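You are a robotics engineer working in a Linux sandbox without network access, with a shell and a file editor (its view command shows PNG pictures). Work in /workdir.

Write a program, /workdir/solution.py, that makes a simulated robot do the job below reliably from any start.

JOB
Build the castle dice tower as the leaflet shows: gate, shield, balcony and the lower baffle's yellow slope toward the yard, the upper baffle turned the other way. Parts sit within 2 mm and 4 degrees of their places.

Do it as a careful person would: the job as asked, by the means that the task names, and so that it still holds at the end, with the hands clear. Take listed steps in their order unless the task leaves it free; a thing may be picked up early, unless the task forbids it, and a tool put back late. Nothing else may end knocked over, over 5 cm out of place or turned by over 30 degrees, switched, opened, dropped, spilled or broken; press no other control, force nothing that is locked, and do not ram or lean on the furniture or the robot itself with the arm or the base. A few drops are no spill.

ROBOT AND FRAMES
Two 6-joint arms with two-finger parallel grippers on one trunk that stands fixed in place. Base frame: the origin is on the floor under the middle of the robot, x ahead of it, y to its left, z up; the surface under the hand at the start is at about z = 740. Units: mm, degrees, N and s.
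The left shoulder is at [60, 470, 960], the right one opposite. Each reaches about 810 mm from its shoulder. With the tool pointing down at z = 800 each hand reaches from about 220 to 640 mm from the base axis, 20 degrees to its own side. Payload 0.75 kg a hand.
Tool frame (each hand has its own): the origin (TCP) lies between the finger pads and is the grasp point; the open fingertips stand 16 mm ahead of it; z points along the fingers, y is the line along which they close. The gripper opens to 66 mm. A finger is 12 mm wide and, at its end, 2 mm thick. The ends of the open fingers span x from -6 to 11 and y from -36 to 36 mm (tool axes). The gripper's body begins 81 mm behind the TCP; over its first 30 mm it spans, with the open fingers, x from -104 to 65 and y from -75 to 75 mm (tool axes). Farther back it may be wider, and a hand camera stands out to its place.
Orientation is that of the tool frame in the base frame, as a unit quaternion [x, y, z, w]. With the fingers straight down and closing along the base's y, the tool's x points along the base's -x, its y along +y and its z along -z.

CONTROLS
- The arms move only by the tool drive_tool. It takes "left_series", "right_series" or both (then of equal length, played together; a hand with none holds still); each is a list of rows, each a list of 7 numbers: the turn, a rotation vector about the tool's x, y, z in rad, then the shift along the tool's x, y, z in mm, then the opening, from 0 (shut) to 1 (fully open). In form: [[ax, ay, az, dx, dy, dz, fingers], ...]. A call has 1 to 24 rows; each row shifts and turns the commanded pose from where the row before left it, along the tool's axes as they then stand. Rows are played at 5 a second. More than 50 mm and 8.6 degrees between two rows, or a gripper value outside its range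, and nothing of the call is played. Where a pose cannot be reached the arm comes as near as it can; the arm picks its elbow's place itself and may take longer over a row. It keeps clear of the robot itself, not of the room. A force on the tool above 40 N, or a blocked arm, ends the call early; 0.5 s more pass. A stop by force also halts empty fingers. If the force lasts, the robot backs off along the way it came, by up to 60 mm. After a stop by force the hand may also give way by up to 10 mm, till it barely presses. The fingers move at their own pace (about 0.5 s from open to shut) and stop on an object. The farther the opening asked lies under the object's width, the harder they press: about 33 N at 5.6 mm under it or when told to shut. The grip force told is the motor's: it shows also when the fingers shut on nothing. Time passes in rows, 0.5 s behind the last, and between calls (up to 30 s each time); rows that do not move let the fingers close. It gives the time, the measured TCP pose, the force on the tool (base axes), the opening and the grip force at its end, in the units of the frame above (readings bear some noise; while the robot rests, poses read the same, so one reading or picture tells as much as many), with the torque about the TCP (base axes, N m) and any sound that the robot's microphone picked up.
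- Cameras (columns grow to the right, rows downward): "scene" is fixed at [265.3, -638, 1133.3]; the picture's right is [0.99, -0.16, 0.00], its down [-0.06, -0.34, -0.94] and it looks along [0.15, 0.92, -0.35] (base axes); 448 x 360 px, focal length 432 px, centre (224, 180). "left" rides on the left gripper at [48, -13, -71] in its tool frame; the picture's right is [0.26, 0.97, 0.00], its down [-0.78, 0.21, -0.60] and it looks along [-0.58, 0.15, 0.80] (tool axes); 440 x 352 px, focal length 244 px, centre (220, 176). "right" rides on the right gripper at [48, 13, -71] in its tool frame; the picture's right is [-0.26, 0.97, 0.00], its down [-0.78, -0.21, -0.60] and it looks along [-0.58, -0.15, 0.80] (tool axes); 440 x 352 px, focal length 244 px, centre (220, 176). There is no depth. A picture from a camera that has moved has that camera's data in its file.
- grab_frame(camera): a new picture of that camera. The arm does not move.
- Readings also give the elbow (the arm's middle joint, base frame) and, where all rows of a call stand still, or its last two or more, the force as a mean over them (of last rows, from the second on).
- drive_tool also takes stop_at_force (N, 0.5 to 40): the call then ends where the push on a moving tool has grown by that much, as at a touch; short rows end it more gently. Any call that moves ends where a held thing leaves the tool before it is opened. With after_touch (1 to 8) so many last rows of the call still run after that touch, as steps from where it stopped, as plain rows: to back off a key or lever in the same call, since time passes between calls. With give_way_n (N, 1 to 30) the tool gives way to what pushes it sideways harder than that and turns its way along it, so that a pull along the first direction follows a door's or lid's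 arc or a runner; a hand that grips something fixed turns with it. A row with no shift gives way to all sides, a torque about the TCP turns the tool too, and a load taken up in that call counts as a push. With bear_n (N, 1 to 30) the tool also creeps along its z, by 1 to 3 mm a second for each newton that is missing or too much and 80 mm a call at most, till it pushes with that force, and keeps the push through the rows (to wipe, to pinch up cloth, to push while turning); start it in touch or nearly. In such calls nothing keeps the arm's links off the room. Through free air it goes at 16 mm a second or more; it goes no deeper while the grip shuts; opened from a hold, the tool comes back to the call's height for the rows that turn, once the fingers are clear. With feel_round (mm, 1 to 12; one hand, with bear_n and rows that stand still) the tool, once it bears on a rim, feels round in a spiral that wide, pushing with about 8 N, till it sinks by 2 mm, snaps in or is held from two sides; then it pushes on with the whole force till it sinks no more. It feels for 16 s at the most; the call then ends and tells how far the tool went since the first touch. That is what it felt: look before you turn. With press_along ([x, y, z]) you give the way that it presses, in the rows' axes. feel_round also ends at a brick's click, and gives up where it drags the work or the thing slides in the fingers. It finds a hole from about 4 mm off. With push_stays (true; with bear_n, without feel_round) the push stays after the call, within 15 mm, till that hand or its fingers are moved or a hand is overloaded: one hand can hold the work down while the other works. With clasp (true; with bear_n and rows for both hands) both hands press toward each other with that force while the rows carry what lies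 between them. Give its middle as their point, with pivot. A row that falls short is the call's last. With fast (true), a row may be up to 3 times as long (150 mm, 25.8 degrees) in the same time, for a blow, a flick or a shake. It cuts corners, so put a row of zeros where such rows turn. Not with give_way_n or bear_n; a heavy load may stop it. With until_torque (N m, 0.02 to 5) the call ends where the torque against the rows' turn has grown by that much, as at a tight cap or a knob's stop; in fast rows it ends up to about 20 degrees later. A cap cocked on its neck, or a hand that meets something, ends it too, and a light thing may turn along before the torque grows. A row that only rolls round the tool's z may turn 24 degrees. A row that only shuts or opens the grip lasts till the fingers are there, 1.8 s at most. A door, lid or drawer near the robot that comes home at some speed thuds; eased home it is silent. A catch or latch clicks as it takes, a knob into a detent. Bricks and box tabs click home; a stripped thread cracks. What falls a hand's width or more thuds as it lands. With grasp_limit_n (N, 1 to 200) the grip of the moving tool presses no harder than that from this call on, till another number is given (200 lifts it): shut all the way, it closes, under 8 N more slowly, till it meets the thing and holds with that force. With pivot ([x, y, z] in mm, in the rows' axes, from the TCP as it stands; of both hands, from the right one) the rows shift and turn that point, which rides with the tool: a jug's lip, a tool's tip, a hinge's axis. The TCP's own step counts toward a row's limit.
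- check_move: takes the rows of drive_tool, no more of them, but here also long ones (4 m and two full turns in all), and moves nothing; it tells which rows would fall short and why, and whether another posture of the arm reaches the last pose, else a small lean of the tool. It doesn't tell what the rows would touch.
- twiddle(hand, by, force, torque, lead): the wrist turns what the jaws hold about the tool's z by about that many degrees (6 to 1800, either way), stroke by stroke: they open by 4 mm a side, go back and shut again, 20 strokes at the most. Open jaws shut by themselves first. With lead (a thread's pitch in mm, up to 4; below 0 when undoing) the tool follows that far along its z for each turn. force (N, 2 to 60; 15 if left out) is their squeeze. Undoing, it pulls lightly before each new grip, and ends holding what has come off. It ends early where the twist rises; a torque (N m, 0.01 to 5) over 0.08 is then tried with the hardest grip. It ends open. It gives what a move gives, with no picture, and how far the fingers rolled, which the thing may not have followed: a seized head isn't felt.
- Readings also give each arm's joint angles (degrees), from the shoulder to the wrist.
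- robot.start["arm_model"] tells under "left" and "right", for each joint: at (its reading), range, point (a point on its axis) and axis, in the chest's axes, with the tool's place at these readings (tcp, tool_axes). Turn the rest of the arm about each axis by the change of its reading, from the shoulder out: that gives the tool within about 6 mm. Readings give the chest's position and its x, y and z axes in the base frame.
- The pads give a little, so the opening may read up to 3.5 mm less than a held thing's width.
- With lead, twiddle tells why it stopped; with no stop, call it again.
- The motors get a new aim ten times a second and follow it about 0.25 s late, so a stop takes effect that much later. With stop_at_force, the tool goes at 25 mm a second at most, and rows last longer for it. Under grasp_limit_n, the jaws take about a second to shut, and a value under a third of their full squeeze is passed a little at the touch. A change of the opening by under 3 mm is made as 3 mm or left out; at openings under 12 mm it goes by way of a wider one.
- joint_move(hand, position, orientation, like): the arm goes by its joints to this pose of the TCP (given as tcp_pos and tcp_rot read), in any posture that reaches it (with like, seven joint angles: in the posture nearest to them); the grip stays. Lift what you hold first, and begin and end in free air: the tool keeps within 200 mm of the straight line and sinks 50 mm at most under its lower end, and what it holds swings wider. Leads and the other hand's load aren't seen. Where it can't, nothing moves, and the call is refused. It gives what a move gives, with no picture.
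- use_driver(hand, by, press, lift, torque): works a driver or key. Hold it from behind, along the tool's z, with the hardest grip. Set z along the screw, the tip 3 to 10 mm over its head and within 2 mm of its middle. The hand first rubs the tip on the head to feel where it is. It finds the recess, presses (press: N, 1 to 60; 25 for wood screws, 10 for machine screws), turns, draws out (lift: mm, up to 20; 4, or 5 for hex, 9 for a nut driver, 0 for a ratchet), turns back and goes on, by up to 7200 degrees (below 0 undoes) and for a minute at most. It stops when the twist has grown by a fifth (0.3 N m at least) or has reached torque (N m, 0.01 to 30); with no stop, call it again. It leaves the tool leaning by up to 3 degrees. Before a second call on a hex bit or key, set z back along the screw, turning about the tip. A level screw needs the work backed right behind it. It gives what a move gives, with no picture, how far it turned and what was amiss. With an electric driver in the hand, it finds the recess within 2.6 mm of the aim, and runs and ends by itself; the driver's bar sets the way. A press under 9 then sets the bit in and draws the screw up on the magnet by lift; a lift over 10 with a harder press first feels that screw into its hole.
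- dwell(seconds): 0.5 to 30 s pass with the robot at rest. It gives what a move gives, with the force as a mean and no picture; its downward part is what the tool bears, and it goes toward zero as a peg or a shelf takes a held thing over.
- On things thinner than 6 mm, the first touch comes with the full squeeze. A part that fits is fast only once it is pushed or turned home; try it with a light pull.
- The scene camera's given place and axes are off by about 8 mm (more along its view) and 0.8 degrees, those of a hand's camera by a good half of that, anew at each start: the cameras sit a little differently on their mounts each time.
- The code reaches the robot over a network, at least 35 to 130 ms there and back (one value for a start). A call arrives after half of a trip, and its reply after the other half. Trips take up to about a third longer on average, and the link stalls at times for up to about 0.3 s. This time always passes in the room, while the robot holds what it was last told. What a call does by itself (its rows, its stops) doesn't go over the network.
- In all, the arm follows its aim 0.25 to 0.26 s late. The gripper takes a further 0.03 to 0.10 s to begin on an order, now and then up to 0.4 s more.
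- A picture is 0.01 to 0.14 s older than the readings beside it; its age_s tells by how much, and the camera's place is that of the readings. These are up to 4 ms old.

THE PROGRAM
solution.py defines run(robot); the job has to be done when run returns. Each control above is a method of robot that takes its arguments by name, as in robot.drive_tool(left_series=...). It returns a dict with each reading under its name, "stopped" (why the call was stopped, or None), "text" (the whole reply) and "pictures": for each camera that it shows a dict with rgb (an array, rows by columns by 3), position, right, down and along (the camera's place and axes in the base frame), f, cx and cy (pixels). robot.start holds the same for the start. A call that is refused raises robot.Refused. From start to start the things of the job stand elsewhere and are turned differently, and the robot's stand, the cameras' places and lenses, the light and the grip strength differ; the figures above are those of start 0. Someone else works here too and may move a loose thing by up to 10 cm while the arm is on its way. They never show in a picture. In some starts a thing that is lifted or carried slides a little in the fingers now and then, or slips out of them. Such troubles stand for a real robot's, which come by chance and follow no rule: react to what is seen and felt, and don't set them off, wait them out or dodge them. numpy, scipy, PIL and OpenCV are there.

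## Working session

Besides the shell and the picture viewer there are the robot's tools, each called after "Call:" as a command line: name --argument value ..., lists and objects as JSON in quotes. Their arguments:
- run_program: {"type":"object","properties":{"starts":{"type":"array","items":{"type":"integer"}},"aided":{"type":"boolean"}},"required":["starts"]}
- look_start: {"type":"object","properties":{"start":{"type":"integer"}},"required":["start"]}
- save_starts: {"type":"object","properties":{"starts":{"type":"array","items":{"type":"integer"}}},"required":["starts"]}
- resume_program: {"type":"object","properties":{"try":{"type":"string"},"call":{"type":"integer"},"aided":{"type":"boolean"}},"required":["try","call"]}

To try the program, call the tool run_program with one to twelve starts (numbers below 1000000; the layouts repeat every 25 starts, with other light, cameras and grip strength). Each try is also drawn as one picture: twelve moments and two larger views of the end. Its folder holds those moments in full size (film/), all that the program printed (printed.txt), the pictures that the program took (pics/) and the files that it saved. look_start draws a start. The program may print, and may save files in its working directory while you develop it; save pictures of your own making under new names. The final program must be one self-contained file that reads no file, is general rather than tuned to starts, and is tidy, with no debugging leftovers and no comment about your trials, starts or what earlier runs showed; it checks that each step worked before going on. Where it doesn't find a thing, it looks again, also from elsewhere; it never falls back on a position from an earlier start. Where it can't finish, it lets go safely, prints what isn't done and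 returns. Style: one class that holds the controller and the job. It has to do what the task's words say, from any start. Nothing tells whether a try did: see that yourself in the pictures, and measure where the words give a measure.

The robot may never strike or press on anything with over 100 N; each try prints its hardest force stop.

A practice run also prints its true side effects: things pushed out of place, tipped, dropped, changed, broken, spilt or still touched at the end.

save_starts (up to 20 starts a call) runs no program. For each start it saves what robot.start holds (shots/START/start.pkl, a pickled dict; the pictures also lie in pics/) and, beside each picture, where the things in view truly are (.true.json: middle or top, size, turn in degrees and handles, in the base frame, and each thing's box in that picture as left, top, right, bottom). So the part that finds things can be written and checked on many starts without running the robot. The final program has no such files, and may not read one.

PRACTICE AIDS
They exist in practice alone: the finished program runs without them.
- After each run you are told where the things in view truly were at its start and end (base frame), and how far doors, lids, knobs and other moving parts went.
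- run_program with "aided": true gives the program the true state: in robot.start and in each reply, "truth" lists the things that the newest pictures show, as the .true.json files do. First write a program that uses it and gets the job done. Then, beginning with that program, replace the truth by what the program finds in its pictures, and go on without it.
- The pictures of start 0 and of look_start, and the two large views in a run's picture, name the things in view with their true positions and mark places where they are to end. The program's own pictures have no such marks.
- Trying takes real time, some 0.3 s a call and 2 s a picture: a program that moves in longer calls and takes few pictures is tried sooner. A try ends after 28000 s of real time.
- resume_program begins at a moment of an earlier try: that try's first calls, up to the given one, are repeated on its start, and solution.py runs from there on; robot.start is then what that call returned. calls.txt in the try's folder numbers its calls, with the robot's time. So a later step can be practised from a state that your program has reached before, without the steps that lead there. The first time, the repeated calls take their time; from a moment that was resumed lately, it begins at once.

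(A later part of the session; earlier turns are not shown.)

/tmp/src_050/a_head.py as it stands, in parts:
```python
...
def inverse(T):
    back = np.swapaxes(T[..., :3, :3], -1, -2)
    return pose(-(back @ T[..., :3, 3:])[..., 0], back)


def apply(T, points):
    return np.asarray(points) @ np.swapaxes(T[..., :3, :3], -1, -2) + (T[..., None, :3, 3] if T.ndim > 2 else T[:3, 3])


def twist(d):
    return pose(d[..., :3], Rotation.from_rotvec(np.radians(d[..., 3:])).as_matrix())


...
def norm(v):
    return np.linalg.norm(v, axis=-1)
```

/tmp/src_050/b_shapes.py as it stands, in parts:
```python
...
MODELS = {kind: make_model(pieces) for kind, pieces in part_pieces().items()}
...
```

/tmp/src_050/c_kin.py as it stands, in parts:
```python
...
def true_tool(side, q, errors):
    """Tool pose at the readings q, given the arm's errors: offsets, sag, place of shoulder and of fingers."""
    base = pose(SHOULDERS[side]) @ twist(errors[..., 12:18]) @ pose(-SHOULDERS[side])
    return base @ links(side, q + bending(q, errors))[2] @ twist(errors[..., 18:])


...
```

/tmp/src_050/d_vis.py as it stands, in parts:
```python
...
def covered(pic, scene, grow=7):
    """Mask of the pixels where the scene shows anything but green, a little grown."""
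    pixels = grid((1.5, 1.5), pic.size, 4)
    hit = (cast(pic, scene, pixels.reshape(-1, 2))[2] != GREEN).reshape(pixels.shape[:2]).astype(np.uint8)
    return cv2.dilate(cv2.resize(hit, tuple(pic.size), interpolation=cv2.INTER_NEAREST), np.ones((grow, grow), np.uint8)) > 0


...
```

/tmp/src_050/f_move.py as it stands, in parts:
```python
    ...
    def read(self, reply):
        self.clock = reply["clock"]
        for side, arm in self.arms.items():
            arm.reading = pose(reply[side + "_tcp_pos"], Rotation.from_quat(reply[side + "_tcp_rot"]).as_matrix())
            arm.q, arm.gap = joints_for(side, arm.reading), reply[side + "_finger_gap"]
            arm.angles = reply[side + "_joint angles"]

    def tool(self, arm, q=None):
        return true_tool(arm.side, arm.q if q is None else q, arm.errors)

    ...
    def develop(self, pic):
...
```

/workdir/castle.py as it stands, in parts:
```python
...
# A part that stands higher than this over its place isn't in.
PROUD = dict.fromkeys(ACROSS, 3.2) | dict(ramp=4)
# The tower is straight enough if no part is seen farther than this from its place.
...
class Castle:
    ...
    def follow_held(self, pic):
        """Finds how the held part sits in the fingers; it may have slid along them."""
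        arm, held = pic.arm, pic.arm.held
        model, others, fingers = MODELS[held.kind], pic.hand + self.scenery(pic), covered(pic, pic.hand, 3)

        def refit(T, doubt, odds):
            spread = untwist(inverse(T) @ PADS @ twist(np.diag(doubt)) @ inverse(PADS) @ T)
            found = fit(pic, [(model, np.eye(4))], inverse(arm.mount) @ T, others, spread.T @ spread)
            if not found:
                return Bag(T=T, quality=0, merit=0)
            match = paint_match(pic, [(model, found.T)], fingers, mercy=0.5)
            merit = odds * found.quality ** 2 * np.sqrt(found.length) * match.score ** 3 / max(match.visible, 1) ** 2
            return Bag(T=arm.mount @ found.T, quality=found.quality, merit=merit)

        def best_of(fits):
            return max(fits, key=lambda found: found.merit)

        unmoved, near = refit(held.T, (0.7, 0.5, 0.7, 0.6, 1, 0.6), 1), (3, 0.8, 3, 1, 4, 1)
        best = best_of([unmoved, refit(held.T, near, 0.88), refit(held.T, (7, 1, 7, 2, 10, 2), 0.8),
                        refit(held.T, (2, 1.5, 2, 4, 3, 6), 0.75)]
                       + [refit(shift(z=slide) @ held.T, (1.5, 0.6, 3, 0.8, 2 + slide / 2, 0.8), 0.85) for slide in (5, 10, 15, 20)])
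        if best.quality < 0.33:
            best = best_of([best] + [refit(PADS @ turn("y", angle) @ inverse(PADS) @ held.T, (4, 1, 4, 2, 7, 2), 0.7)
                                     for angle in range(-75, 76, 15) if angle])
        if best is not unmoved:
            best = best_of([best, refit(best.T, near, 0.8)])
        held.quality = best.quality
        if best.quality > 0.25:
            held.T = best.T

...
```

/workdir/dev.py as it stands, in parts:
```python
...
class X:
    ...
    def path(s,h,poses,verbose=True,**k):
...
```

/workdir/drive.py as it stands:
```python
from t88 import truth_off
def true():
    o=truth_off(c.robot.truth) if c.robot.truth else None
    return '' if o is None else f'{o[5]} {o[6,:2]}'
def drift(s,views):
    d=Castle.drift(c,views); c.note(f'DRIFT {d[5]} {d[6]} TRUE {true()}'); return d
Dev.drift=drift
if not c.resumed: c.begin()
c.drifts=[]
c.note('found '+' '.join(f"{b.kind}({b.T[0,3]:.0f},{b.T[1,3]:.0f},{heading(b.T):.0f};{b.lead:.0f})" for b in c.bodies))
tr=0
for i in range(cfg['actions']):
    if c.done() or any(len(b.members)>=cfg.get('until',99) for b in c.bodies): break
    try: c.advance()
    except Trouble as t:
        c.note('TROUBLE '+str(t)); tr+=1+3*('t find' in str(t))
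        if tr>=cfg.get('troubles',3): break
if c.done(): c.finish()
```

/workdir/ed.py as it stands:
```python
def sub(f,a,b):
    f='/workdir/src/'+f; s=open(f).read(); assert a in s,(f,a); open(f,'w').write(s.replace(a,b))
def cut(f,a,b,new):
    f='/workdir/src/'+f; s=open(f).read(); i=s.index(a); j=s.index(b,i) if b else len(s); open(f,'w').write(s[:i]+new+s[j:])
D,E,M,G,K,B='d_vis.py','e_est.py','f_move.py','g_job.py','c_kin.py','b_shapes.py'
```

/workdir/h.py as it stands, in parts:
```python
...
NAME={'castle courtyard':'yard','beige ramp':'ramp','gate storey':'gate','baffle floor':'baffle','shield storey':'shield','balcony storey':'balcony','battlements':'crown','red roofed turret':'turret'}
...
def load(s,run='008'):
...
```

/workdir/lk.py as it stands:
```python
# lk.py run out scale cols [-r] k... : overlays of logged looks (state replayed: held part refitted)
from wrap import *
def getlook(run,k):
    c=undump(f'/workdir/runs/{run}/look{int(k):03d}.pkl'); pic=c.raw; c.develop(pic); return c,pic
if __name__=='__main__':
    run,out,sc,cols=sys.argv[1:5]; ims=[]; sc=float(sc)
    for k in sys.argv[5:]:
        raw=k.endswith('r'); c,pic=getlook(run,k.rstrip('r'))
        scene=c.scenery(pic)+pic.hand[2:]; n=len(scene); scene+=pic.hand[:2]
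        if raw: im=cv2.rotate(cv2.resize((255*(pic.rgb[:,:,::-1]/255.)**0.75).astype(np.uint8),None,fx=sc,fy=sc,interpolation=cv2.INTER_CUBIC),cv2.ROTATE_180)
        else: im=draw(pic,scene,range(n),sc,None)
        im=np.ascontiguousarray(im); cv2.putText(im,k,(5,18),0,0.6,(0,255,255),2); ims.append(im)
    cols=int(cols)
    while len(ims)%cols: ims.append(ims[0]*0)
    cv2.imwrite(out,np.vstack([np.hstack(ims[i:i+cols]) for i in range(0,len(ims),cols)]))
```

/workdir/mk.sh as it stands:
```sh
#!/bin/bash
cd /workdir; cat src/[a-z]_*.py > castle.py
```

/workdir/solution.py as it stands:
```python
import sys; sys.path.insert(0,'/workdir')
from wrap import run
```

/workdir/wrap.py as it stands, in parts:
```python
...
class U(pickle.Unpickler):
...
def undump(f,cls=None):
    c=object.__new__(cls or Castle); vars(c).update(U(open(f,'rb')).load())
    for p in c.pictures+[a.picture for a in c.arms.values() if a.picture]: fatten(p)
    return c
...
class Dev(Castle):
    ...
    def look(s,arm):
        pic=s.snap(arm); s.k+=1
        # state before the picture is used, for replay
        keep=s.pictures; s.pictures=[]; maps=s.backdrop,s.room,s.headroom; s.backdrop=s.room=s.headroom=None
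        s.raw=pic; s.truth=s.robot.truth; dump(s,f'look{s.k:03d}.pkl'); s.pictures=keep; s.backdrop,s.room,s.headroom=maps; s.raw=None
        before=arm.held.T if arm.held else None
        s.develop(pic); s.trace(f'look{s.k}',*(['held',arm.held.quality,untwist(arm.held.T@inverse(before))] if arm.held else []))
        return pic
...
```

View /tmp/a.png

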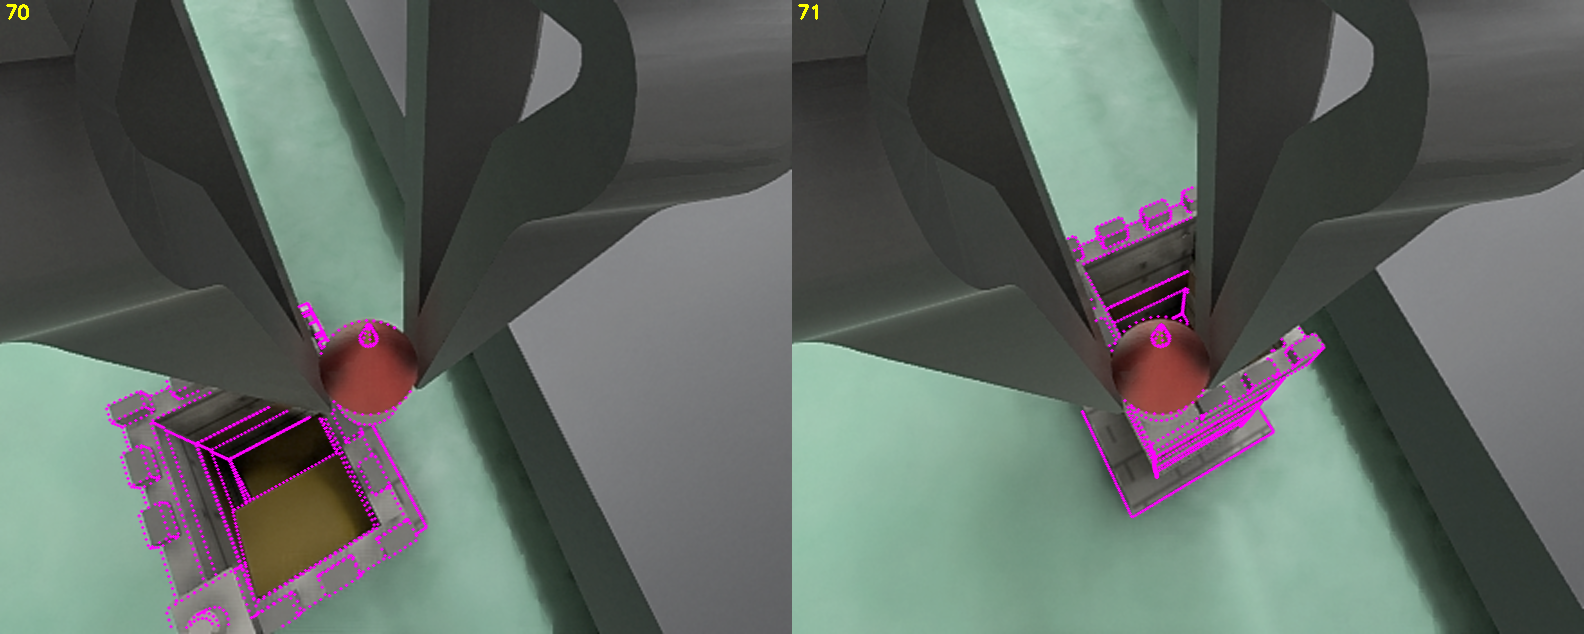

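```bash
cd /workdir && cat > t94.py <<'E'
from wrap import *
import re
rows=[]
for d in sorted(glob.glob('runs/04[4679]_start*')+glob.glob('runs/050_start*')+glob.glob('runs/03[89]_start*')):
    L=open(d+'/log.txt').read()
    for m in re.finditer(r'look(\d+) held ([\d.]+) \[(.*)\]',L):
        e=np.array(m.group(3).split(),float); k=int(m.group(1))
        if abs(e[2])>1.3:
            c=U(open(f'{d}/look{k:03d}.pkl','rb')).load(); arm=c['raw'].arm; T0=true_tool(arm.side,arm.q,arm.errors)
            kind=arm.held.kind; cen=MODELS[kind].centre-[0,0,2.6*(kind=='turret')]
            a,b=apply(T0@arm.held.T,cen),apply(T0@twist(e)@arm.held.T,cen)
            t=[np.array(x['centre']) for x in c['truth'] or [] if NAME.get(x['name'])==kind]
            if t:
                t=min(t,key=lambda p:norm(p-a)); rel=(inverse(PADS)@twist(e)@arm.held.T@inverse(arm.held.grip.held)@PADS)[2,3]
                print(d[5:],k,kind,m.group(2),'dz',e[2],'rel %.1f'%rel,'err before %.1f after %.1f'%(a[2]-t[2],b[2]-t[2]))
E
python t94.py > /tmp/o.txt; wc -l /tmp/o.txt; sort -k3,3 -k6,6g /tmp/o.txt | head -90
```

```text
185 /tmp/o.txt
039_start153 6 baffle 0.32 dz -1.67 rel -1.6 err before -0.5 after 1.6
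049_start72 36 baffle 0.47 dz 1.43 rel 5.8 err before 2.7 after 1.1
038_start128 19 baffle 0.57 dz 1.51 rel -0.2 err before 0.7 after 0.4
044_start236 51 baffle 0.52 dz 1.54 rel 4.0 err before 2.2 after 0.7
039_start158 59 baffle 0.45 dz 1.58 rel 2.5 err before 2.5 after 0.9
039_start153 7 baffle 0.33 dz 1.61 rel 0.0 err before 1.7 after -0.3
049_start62 26 baffle 0.45 dz 1.71 rel 1.6 err before 2.0 after 0.3
050_start98 21 baffle 0.46 dz 1.84 rel 1.9 err before 0.9 after -0.7
050_start92 19 baffle 0.45 dz 1.86 rel 1.2 err before 2.2 after -0.3
050_start91 51 baffle 0.37 dz 2.09 rel 0.5 err before 2.6 after 0.6
038_start127 47 baffle 0.36 dz 2.22 rel 3.0 err before 2.3 after 0.1
039_start157 46 baffle 0.41 dz 2.3 rel 4.1 err before 3.4 after 1.2
044_start231 5 baffle 0.39 dz 2.38 rel 0.3 err before 1.8 after -0.5
039_start150 69 baffle 0.46 dz 2.47 rel 2.4 err before 2.5 after 0.0
039_start154 43 baffle 0.48 dz 2.51 rel 2.1 err before 2.6 after 0.2
049_start73 57 baffle 0.35 dz 2.54 rel 1.9 err before 3.3 after 0.9
038_start105 33 baffle 0.37 dz 2.56 rel 3.0 err before 3.2 after 0.6
039_start157 12 baffle 0.51 dz 2.66 rel 3.0 err before 1.6 after -1.0
050_start92 53 baffle 0.44 dz 2.84 rel 4.6 err before 3.6 after 0.8
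038_start101 54 baffle 0.41 dz 2.86 rel 3.0 err before 2.7 after -0.2
044_start228 22 baffle 0.49 dz 2.87 rel 2.0 err before 0.5 after 0.4
049_start72 50 baffle 0.47 dz 3.08 rel 3.9 err before 3.5 after 0.5
044_start252 62 baffle 0.31 dz 3.13 rel 2.8 err before 3.8 after 0.6
050_start96 27 baffle 0.45 dz 3.29 rel 4.9 err before 4.8 after 1.2
038_start105 48 baffle 0.38 dz 3.31 rel 2.8 err before 3.9 after 0.6
047_start40 37 baffle 0.4 dz 3.4 rel 4.1 err before 3.8 after 0.5
050_start91 33 baffle 0.4 dz 3.4 rel 3.2 err before 4.7 after 1.2
044_start236 34 baffle 0.51 dz 3.52 rel 3.7 err before 4.2 after 0.5
039_start150 43 baffle 0.45 dz 3.66 rel 2.4 err before 4.5 after 0.9
039_start153 46 baffle 0.34 dz 3.81 rel 3.6 err before 3.5 after -0.2
049_start67 53 baffle 0.38 dz 3.89 rel 5.3 err before 4.8 after 1.0
047_start40 55 baffle 0.45 dz 3.98 rel 3.3 err before 4.4 after 0.2
047_start41 46 baffle 0.47 dz 4.02 rel 4.5 err before 4.5 after 0.6
049_start69 42 baffle 0.43 dz 4.4 rel 5.3 err before 5.2 after 0.7
039_start153 49 baffle 0.33 dz 4.48 rel 7.9 err before 4.7 after 0.4
039_start150 50 baffle 0.45 dz 4.82 rel 7.2 err before 5.6 after 0.9
044_start236 52 baffle 0.48 dz 4.94 rel 8.8 err before 5.3 after 0.5
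049_start68 62 baffle 0.41 dz 5.2 rel 5.7 err before 5.2 after -0.2
038_start101 40 baffle 0.34 dz 5.33 rel 5.4 err before 6.2 after 0.8
039_start157 72 baffle 0.48 dz 5.54 rel 5.9 err before 6.2 after 0.7
039_start151 72 baffle 0.44 dz 5.6 rel 5.8 err before 6.3 after 0.8
039_start161 79 baffle 0.44 dz 6.04 rel 6.0 err before 6.5 after 0.6
039_start158 77 baffle 0.38 dz 6.32 rel 5.2 err before 5.2 after -1.0
039_start154 69 baffle 0.48 dz 6.53 rel 7.9 err before 6.4 after 0.1
038_start111 34 baffle 0.42 dz 6.67 rel 5.9 err before 8.0 after 1.2
038_start128 47 baffle 0.54 dz 6.67 rel 6.1 err before 6.5 after 0.1
047_start42 39 baffle 0.51 dz 6.8 rel 7.1 err before 7.4 after 0.8
038_start128 33 baffle 0.56 dz 6.95 rel 7.9 err before 7.8 after 0.7
050_start96 41 baffle 0.49 dz 7.06 rel 5.6 err before 7.7 after 0.6
050_start94 47 baffle 0.42 dz 7.21 rel 5.3 err before 7.7 after 0.4
039_start156 4 baffle 0.39 dz 9.87 rel 9.1 err before 8.4 after -1.3
038_start109 13 balcony 0.41 dz -3.05 rel -2.2 err before -2.6 after 0.7
044_start234 16 balcony 0.46 dz -1.72 rel -1.9 err before -1.1 after 0.6
047_start46 6 balcony 0.46 dz -1.69 rel -2.2 err before -1.8 after 0.1
039_start159 24 balcony 0.38 dz -1.6 rel -2.5 err before -2.3 after -0.6
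049_start73 78 balcony 0.5 dz 1.86 rel 1.8 err before 3.5 after 1.6
039_start151 92 balcony 0.52 dz 2.24 rel 3.0 err before 2.7 after 0.4
047_start47 48 balcony 0.47 dz 2.3 rel 3.8 err before 3.0 after 0.6
039_start154 82 balcony 0.5 dz 2.31 rel 0.8 err before 2.3 after -0.2
050_start96 7 balcony 0.49 dz 2.45 rel 4.1 err before 3.4 after 0.5
050_start90 59 balcony 0.41 dz 2.48 rel 3.4 err before 3.1 after 0.6
039_start158 101 balcony 0.4 dz 2.81 rel 3.1 err before 2.5 after -0.5
047_start40 66 balcony 0.51 dz 2.94 rel 10.9 err before 3.1 after 0.2
039_start150 8 balcony 0.45 dz 3.2 rel 1.7 err before 3.0 after -0.4
047_start40 65 balcony 0.51 dz 3.51 rel 8.0 err before 4.1 after 0.5
039_start161 4 balcony 0.52 dz 3.59 rel 2.1 err before 4.2 after 0.4
044_start231 59 balcony 0.47 dz 3.73 rel 4.6 err before 4.2 after 0.2
038_start127 70 balcony 0.46 dz 3.98 rel 3.9 err before 3.9 after -0.2
049_start67 60 balcony 0.48 dz 4.62 rel 5.6 err before 4.4 after -0.3
050_start91 60 balcony 0.42 dz 5.1 rel 3.6 err before 5.5 after 0.3
047_start40 64 balcony 0.46 dz 5.13 rel 4.7 err before 4.8 after -0.4
039_start161 93 balcony 0.48 dz 5.16 rel 5.4 err before 5.6 after 0.4
044_start236 4 balcony 0.51 dz 5.44 rel 5.6 err before 5.5 after -0.4
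049_start71 15 balcony 0.53 dz 5.76 rel 4.9 err before 7.2 after 0.4
039_start155 89 balcony 0.46 dz 5.9 rel 4.7 err before 5.4 after -0.5
050_start87 45 balcony 0.42 dz 6.18 rel 7.6 err before 6.8 after 0.6
049_start73 79 balcony 0.51 dz 6.82 rel 8.5 err before 7.6 after 0.7
047_start39 54 balcony 0.51 dz 8.34 rel 7.5 err before 8.6 after -0.2
049_start71 56 balcony 0.47 dz 12.06 rel 12.3 err before 13.4 after 0.7
044_start234 67 balcony 0.48 dz 13.42 rel 14.8 err before 13.7 after -0.2
039_start151 97 crown 0.39 dz -1.79 rel -3.3 err before -2.3 after -0.4
044_start252 12 crown 0.4 dz 1.35 rel 1.6 err before 1.6 after -0.8
038_start127 12 crown 0.33 dz 1.82 rel -0.1 err before -0.1 after -0.9
047_start42 69 crown 0.46 dz 2.62 rel 4.8 err before 2.0 after -0.7
049_start68 76 crown 0.41 dz 2.94 rel 3.1 err before 2.7 after -0.2
049_start71 63 crown 0.41 dz 2.96 rel 3.8 err before 2.9 after 0.0
039_start155 107 crown 0.38 dz 3.07 rel 2.1 err before 4.1 after 1.0
039_start156 108 crown 0.38 dz 3.11 rel 4.2 err before 3.3 after 0.3
038_start127 77 crown 0.36 dz 3.54 rel 5.2 err before 3.9 after 0.2
044_start250 60 crown 0.44 dz 3.66 rel 3.5 err before 2.8 after -0.8
```

```bash
cd /workdir && awk '$3=="turret" || $NF>2 || $NF<-2' /tmp/o.txt
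```

```text
038_start100 71 turret 0.5 dz -1.43 rel -2.2 err before -1.2 after 0.3
038_start106 80 turret 0.44 dz 1.54 rel 2.4 err before -0.8 after -2.3
038_start106 92 turret 0.47 dz 1.92 rel 3.9 err before -1.7 after -3.4
038_start107 75 turret 0.49 dz 2.29 rel 3.3 err before -0.3 after -2.5
038_start107 83 turret 0.46 dz -2.06 rel 1.0 err before -2.3 after -0.2
038_start107 87 turret 0.47 dz 1.82 rel 3.0 err before -1.2 after -2.9
038_start111 70 turret 0.43 dz 2.28 rel 2.0 err before -0.6 after -2.6
039_start156 122 turret 0.45 dz 2.6 rel 3.5 err before -0.8 after -3.2
039_start157 119 turret 0.47 dz 2.02 rel 4.1 err before 1.9 after -0.2
039_start158 16 turret 0.39 dz 1.87 rel 1.1 err before -0.7 after -2.2
039_start159 142 turret 0.45 dz 2.16 rel 1.4 err before -0.1 after -2.2
039_start159 145 turret 0.42 dz 1.4 rel 2.2 err before -1.9 after -3.2
044_start234 83 turret 0.53 dz 1.5 rel 1.9 err before -0.9 after -2.3
047_start37 60 turret 0.42 dz -2.32 rel -2.0 err before -0.5 after 1.6
047_start37 76 turret 0.42 dz 1.91 rel -0.1 err before 2.9 after 0.9
047_start40 83 turret 0.53 dz 3.89 rel 3.8 err before -0.1 after -4.0
047_start45 70 turret 0.52 dz 1.7 rel 0.2 err before 0.2 after -1.4
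049_start62 60 turret 0.46 dz 3.05 rel 3.2 err before -0.6 after -3.4
049_start63 64 turret 0.36 dz 1.5 rel 1.3 err before -1.0 after -2.5
049_start66 69 turret 0.46 dz 2.64 rel 2.6 err before 0.1 after -2.3
049_start68 12 ramp 0.5 dz 14.34 rel 9.7 err before 17.2 after 2.2
049_start68 27 turret 0.47 dz -4.04 rel -5.7 err before -1.9 after 2.2
049_start71 43 shield 0.49 dz 4.97 rel 4.9 err before 7.1 after 2.2
049_start71 71 turret 0.5 dz -2.6 rel -3.0 err before 1.1 after 3.7
049_start71 88 turret 0.52 dz 2.57 rel -0.4 err before 3.6 after 1.1
049_start73 92 turret 0.48 dz -3.2 rel -3.6 err before -2.8 after 0.4
050_start88 65 turret 0.57 dz -1.39 rel 0.1 err before -0.9 after 0.5
050_start90 73 turret 0.4 dz -2.0 rel -1.9 err before 0.1 after 2.3
050_start90 74 turret 0.42 dz -2.76 rel -4.3 err before 2.4 after 4.8
050_start90 81 turret 0.43 dz 4.91 rel 0.3 err before 5.7 after 0.9
050_start93 27 turret 0.44 dz -1.66 rel -3.8 err before -0.7 after 1.2
```

```bash
cd /workdir && cat > /tmp/e1.py <<'E'
import sys; sys.path.insert(0,'/workdir')
from ed import *
sub(M,'''covered(pic, pic.hand, 3)

''','''covered(pic, pic.hand, 3)
        caution = CAUT if held.kind == "turret" else 1  # seen end on, it offers few edges to go by

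''')
sub(M,'merit = odds * found','merit = odds ** caution * found')
E
python /tmp/e1.py; ./mk.sh; cat > t95.py <<'E'
from lk import *
from multiprocessing import Pool
def f(a):
    run,k=a; out=[]
    for C.CAUT in (1,2,3,4):
        c=undump(f'runs/{run}/look{int(k):03d}.pkl'); pic=c.raw; T0=pic.arm.held.T; c.develop(pic); arm=pic.arm
        cen=MODELS['turret'].centre-[0,0,2.6]; t=[np.array(x['centre']) for x in c.truth if 'turret' in x['name']][0]
        if C.CAUT==1: out.append((apply(c.tool(arm)@T0,cen)-t)[2])
        out.append((apply(c.tool(arm)@arm.held.T,cen)-t)[2])
    return run,k,np.array(out)
J=[l.split()[:2] for l in open('/tmp/o.txt') if 'turret' in l]
for r in Pool(2).map(f,J): print(*r)
E
python t95.py; grep -h "" runs/0{44,47,49,50}_*/log.txt | awk '/putting the|moving the/{p=($0~/turret/)} p && /held/' | sed 's/.*held//; s/[][]//g' | awk '$6>4||$6<-4||$5>3||$5<-3' | head -30
```

```text
038_start100 71 [-1.22  0.26  0.26  0.26  0.26]
038_start106 80 [-0.83 -2.27 -1.23 -1.23 -1.23]
038_start106 92 [-1.65 -3.39 -1.57 -1.57 -1.57]
038_start107 75 [-0.32 -2.5  -0.35 -0.35 -0.35]
038_start107 83 [-2.3  -0.21 -2.05 -2.05 -2.05]
038_start107 87 [-1.18 -2.87 -1.11 -1.11 -1.11]
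038_start111 70 [-0.61 -2.65 -0.88 -0.88 -0.88]
039_start156 122 [-0.82 -3.24 -0.83 -0.83 -0.83]
039_start157 119 [ 1.9  -0.15  1.82  1.82  1.82]
039_start158 16 [-0.7  -2.22 -2.22 -2.22 -1.25]
039_start159 142 [-0.1  -2.18 -0.74 -0.74 -0.74]
039_start159 145 [-1.89 -3.2  -2.03 -2.03 -2.03]
044_start234 83 [-0.88 -2.27 -1.09 -1.09 -1.09]
047_start37 60 [-0.48  1.58 -0.91 -0.91 -0.91]
047_start37 76 [2.91 0.9  2.76 2.76 2.76]
047_start40 83 [-0.12 -4.03 -0.44 -0.44 -0.44]
047_start45 70 [ 0.24 -1.4   0.16  0.16  0.16]
049_start62 60 [-0.57 -3.42 -0.7  -0.7  -0.7 ]
049_start63 64 [-1.03 -2.48 -1.3  -1.3  -1.3 ]
049_start66 69 [ 0.06 -2.34 -0.2  -0.2  -0.2 ]
049_start68 27 [-1.92  2.17  2.17 -1.75 -1.75]
049_start71 71 [1.12 3.69 3.69 0.84 0.84]
049_start71 88 [3.62 1.14 3.43 3.43 3.43]
049_start73 92 [-2.81  0.44  0.44 -1.82 -1.82]
050_start88 65 [-0.91  0.49 -0.29 -0.29 -0.29]
050_start90 73 [0.13 2.31 0.28 0.28 0.28]
050_start90 74 [2.42 4.76 1.95 1.95 1.95]
050_start90 81 [5.73 0.89 5.59 5.59 5.59]
050_start93 27 [-0.73  1.2   0.15  0.15  0.15]
 0.47  1.13  0.14 -4.04  4.   -0.58  1.67
```

```bash
cd /workdir && cat > /tmp/e1.py <<'E'
import sys; sys.path.insert(0,'/workdir')
from ed import *
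sub(M,'caution = CAUT','caution = 3')
sub(E,'| dict(ramp=4)','| dict(ramp=4, turret=4)')
E
python /tmp/e1.py; ./mk.sh; python -m pyflakes castle.py 2>&1 | head; awk 'length>135' castle.py | wc -l; sed -n '/straightening the tower/,$p' castle.py; cp castle.py solution.py; cp castle.py /tmp/castle_051.py; rm -rf /tmp/src_051; cp -r src /tmp/src_051
```

```text
python3.13: No module named pyflakes
0
    # ------------------------------------------------------------ straightening the tower

    def side_view(self, arm):
        """Edges of the whole tower in a slanting picture, and the twist from their fit to where they were expected."""
        tower, axis = self.tower, shift(y=RIM_Y)
        T = pose((tower.T @ axis)[:3, 3]) @ turn("z", -40 * np.sign(SHOULDERS[arm.side][1]))
        T = T @ shift(-82, 0, 153) @ DOWN @ turn("y", -25)
        if not self.can_take(arm, T @ shift(z=np.array([0, 10])), 66, self.obstacles()):
            raise Trouble(f"the {arm.side} camera gets no view of the tower")
        self.set_fingers(arm, 66)
        self.travel(arm, T)
        pic = self.look(arm)
        self.loosen(tower, ON_TABLE)
        m = self.measure(pic, tower)
        if m.verdict != "found":
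            self.give_up(tower)
            raise Trouble("the tower isn't where it was")
        self.absorb(m)
        plan = [(MODELS["yard"], m.fit.T)] + [(MODELS[kind], m.fit.T @ place) for kind, place in STEPS]
        e = outline(pic, plan + pic.hand, [0, *range(2, len(plan))])
        roof = map_coordinates(pic.odds[RED], project(pic, apply(plan[-1][1], [[0, 0, 25]])).T[::-1], order=0)[0]
        return Bag(edges=e, evidence=evidence(pic, e, 5), motion=edge_motion(pic, e, m.fit.T @ axis),
                   expected=untwist(inverse(twist(m.offset) @ axis) @ axis), shows_roof=roof > 0.5)

    def drift(self, views):
        """How far the parts from gate to turret sit from their places, along the courtyard's x and y.

        Unknown are shift and turn in each of the seven joints, and the twist of each of the two views.
        """
        cov = np.diag(np.r_[np.zeros(21), [2, 2, 2, 0.15, 0.15, 1] * 2] ** 2)
        cov[:21, :21] = np.kron(0.25 ** 2 * np.eye(7) + 0.15 ** 2, np.eye(3))
        prior, expected, d = np.linalg.inv(cov), np.r_[np.zeros(21), views[0].expected, views[1].expected], np.zeros(33)
        for width in (1.5, 1.2, 0.9, 0.7):
            info, pull = prior, prior @ expected
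            for view in views:
                motion = np.hstack([view.motion[:, [0, 1, 5]] * (view.edges.thing[:, None] >= k) for k in range(2, 9)]
                                   + [view.motion * (other is view) for other in views])
                at, found = nearest_peaks(*view.evidence, motion @ d, width)
                weighted = motion.T * (found * view.edges.weight / 5)
                info, pull = info + weighted @ motion, pull + weighted @ at
            d = np.linalg.solve(info, pull)
        x, y, yaw = d[:21].reshape(7, 3).cumsum(0).T
        planned = np.array([place for _, place in STEPS[1:]])
        places = shift(x, y + RIM_Y) @ turn("z", yaw) @ shift(y=-RIM_Y) @ planned
        self.tower.members[2:] = [(MODELS[kind], place) for (kind, _), place in zip(STEPS[1:], places)]
        return (places - planned)[:, :2, 3]

    def push_crown(self, axis, distance):
        """Sets the fingers astride a wall of the crown, off centre, and closes them until one has pushed it so far."""
        tower, way = self.tower, np.sign(distance) * np.eye(3)[axis]
        spot = apply(tower.members[-2][1], PUSH_SPOTS[axis])
        grips = make_grips([(*spot + 5 * way, 90 * (axis + flip), 0, 0, 0, 34, 34, 0) for flip in (1, -1)])
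        for arm, grip in itertools.islice(self.ways_to_take("yard", tower.T, grips, []), 1):
            self.note(f"pushing the crown back by {abs(distance):.1f} mm with the {arm.side} hand")
            self.reach_for(arm, tower, grip)
            off = apply(inverse(tower.T) @ self.tool(arm), [3, 0, 16]) - spot
            if off @ way > 2.5 and -7 < off[2] < 4:
                self.set_fingers(arm, 2 * (off @ way + 3.5 - abs(distance)))
                self.set_fingers(arm, grip.opening)
            self.withdraw(arm)

    def straighten(self):
        """The play in the joints adds up towards the top: measures that, and pushes the top back where it is much."""
        views = [self.side_view(arm) for arm in sorted(self.arms.values(), key=lambda arm: arm.parked)]
        if not any(view.shows_roof for view in views):
            self.hints.append((self.tower.T @ self.tower.members.pop()[1])[:3, 3])
            raise Trouble("the turret isn't on the tower")
        drift = self.drift(views)
        self.drifts.append(norm(drift).max())
        self.note(f"the parts sit up to {self.drifts[-1]:.1f} mm from their places")
        if not self.done():
            back = np.clip(-drift[-2:].mean(0), -1.3, 1.3)
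            for axis in np.flatnonzero(np.abs(back) >= min(0.7, np.abs(back).max())):
                self.push_crown(axis, back[axis])

    # ------------------------------------------------------------ the job

    def begin(self):
        for arm in self.arms.values():
            self.take_aim(arm)
        self.survey()

    def steps_left(self):
        return [kind for kind, _ in STEPS[max([len(body.members) - 1 for body in self.bodies], default=0):]]

    def done(self):
        """Whether the whole tower has been seen to stand straight, or as straight as it will get."""
        return len(self.drifts) > 4 or min(self.drifts, default=np.inf) < STRAIGHT

    def recover(self):
        """Brings both hands into a known state, empty and clear of the parts."""
        for arm in self.arms.values():
            if arm.aim is None:
                self.take_aim(arm)
            if arm.held and self.slipped(arm):
                self.hints.append((self.tool(arm) @ arm.held.T)[:3, 3])
                self.fallen |= {arm.held.kind} - {"yard"}
                arm.held = None
            if not arm.held and arm.opening == 0:
                self.set_fingers(arm, 24 if arm.gap < 12 else 66)
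            if arm.held and arm.held.kind == "yard":
                self.leave(arm)
            if arm.engaged:
                self.withdraw(arm)
            if arm.held:
                self.put_down(arm, self.somewhere(arm))

    def can_go_on(self):
        return "yard" not in self.missing() and not self.tower.lost and bool(self.loose(STEPS[len(self.tower.members) - 1][0]))

    def advance(self):
        self.recover()
        if self.doubtful():
            self.peek(self.doubtful()[0])
        elif not self.steps_left() and not self.tower.lost:
            self.straighten()
        elif self.hints and not self.all_there() or not self.can_go_on():
            self.look_again()
        else:
            self.hints = []
            self.next_action()()

    def attempt(self, action):
        try:
            action()
            return True
        except (Trouble, self.robot.Refused, ValueError, cv2.error) as trouble:
            self.note(str(trouble))
            return False

    def work(self):
        troubles = 0
        for _ in range(80):
            if self.done() or troubles >= 20:
                break
            troubles += not self.attempt(self.advance if self.backdrop is not None else self.begin)
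        self.finish()

    def finish(self):
        if not any(self.attempt(self.recover) for _ in range(3)):
            self.note("a hand isn't clear")
        for arm in self.arms.values():
            self.attempt(lambda: self.park(arm))
        to_do = self.steps_left()
        if not self.drifts or self.drifts[-1] > 2:
            to_do.append("making sure that the tower stands straight")
        print("Not done: " + ", ".join(to_do) if to_do else "The tower is built.")


def run(robot):
    Castle(robot).work()
```

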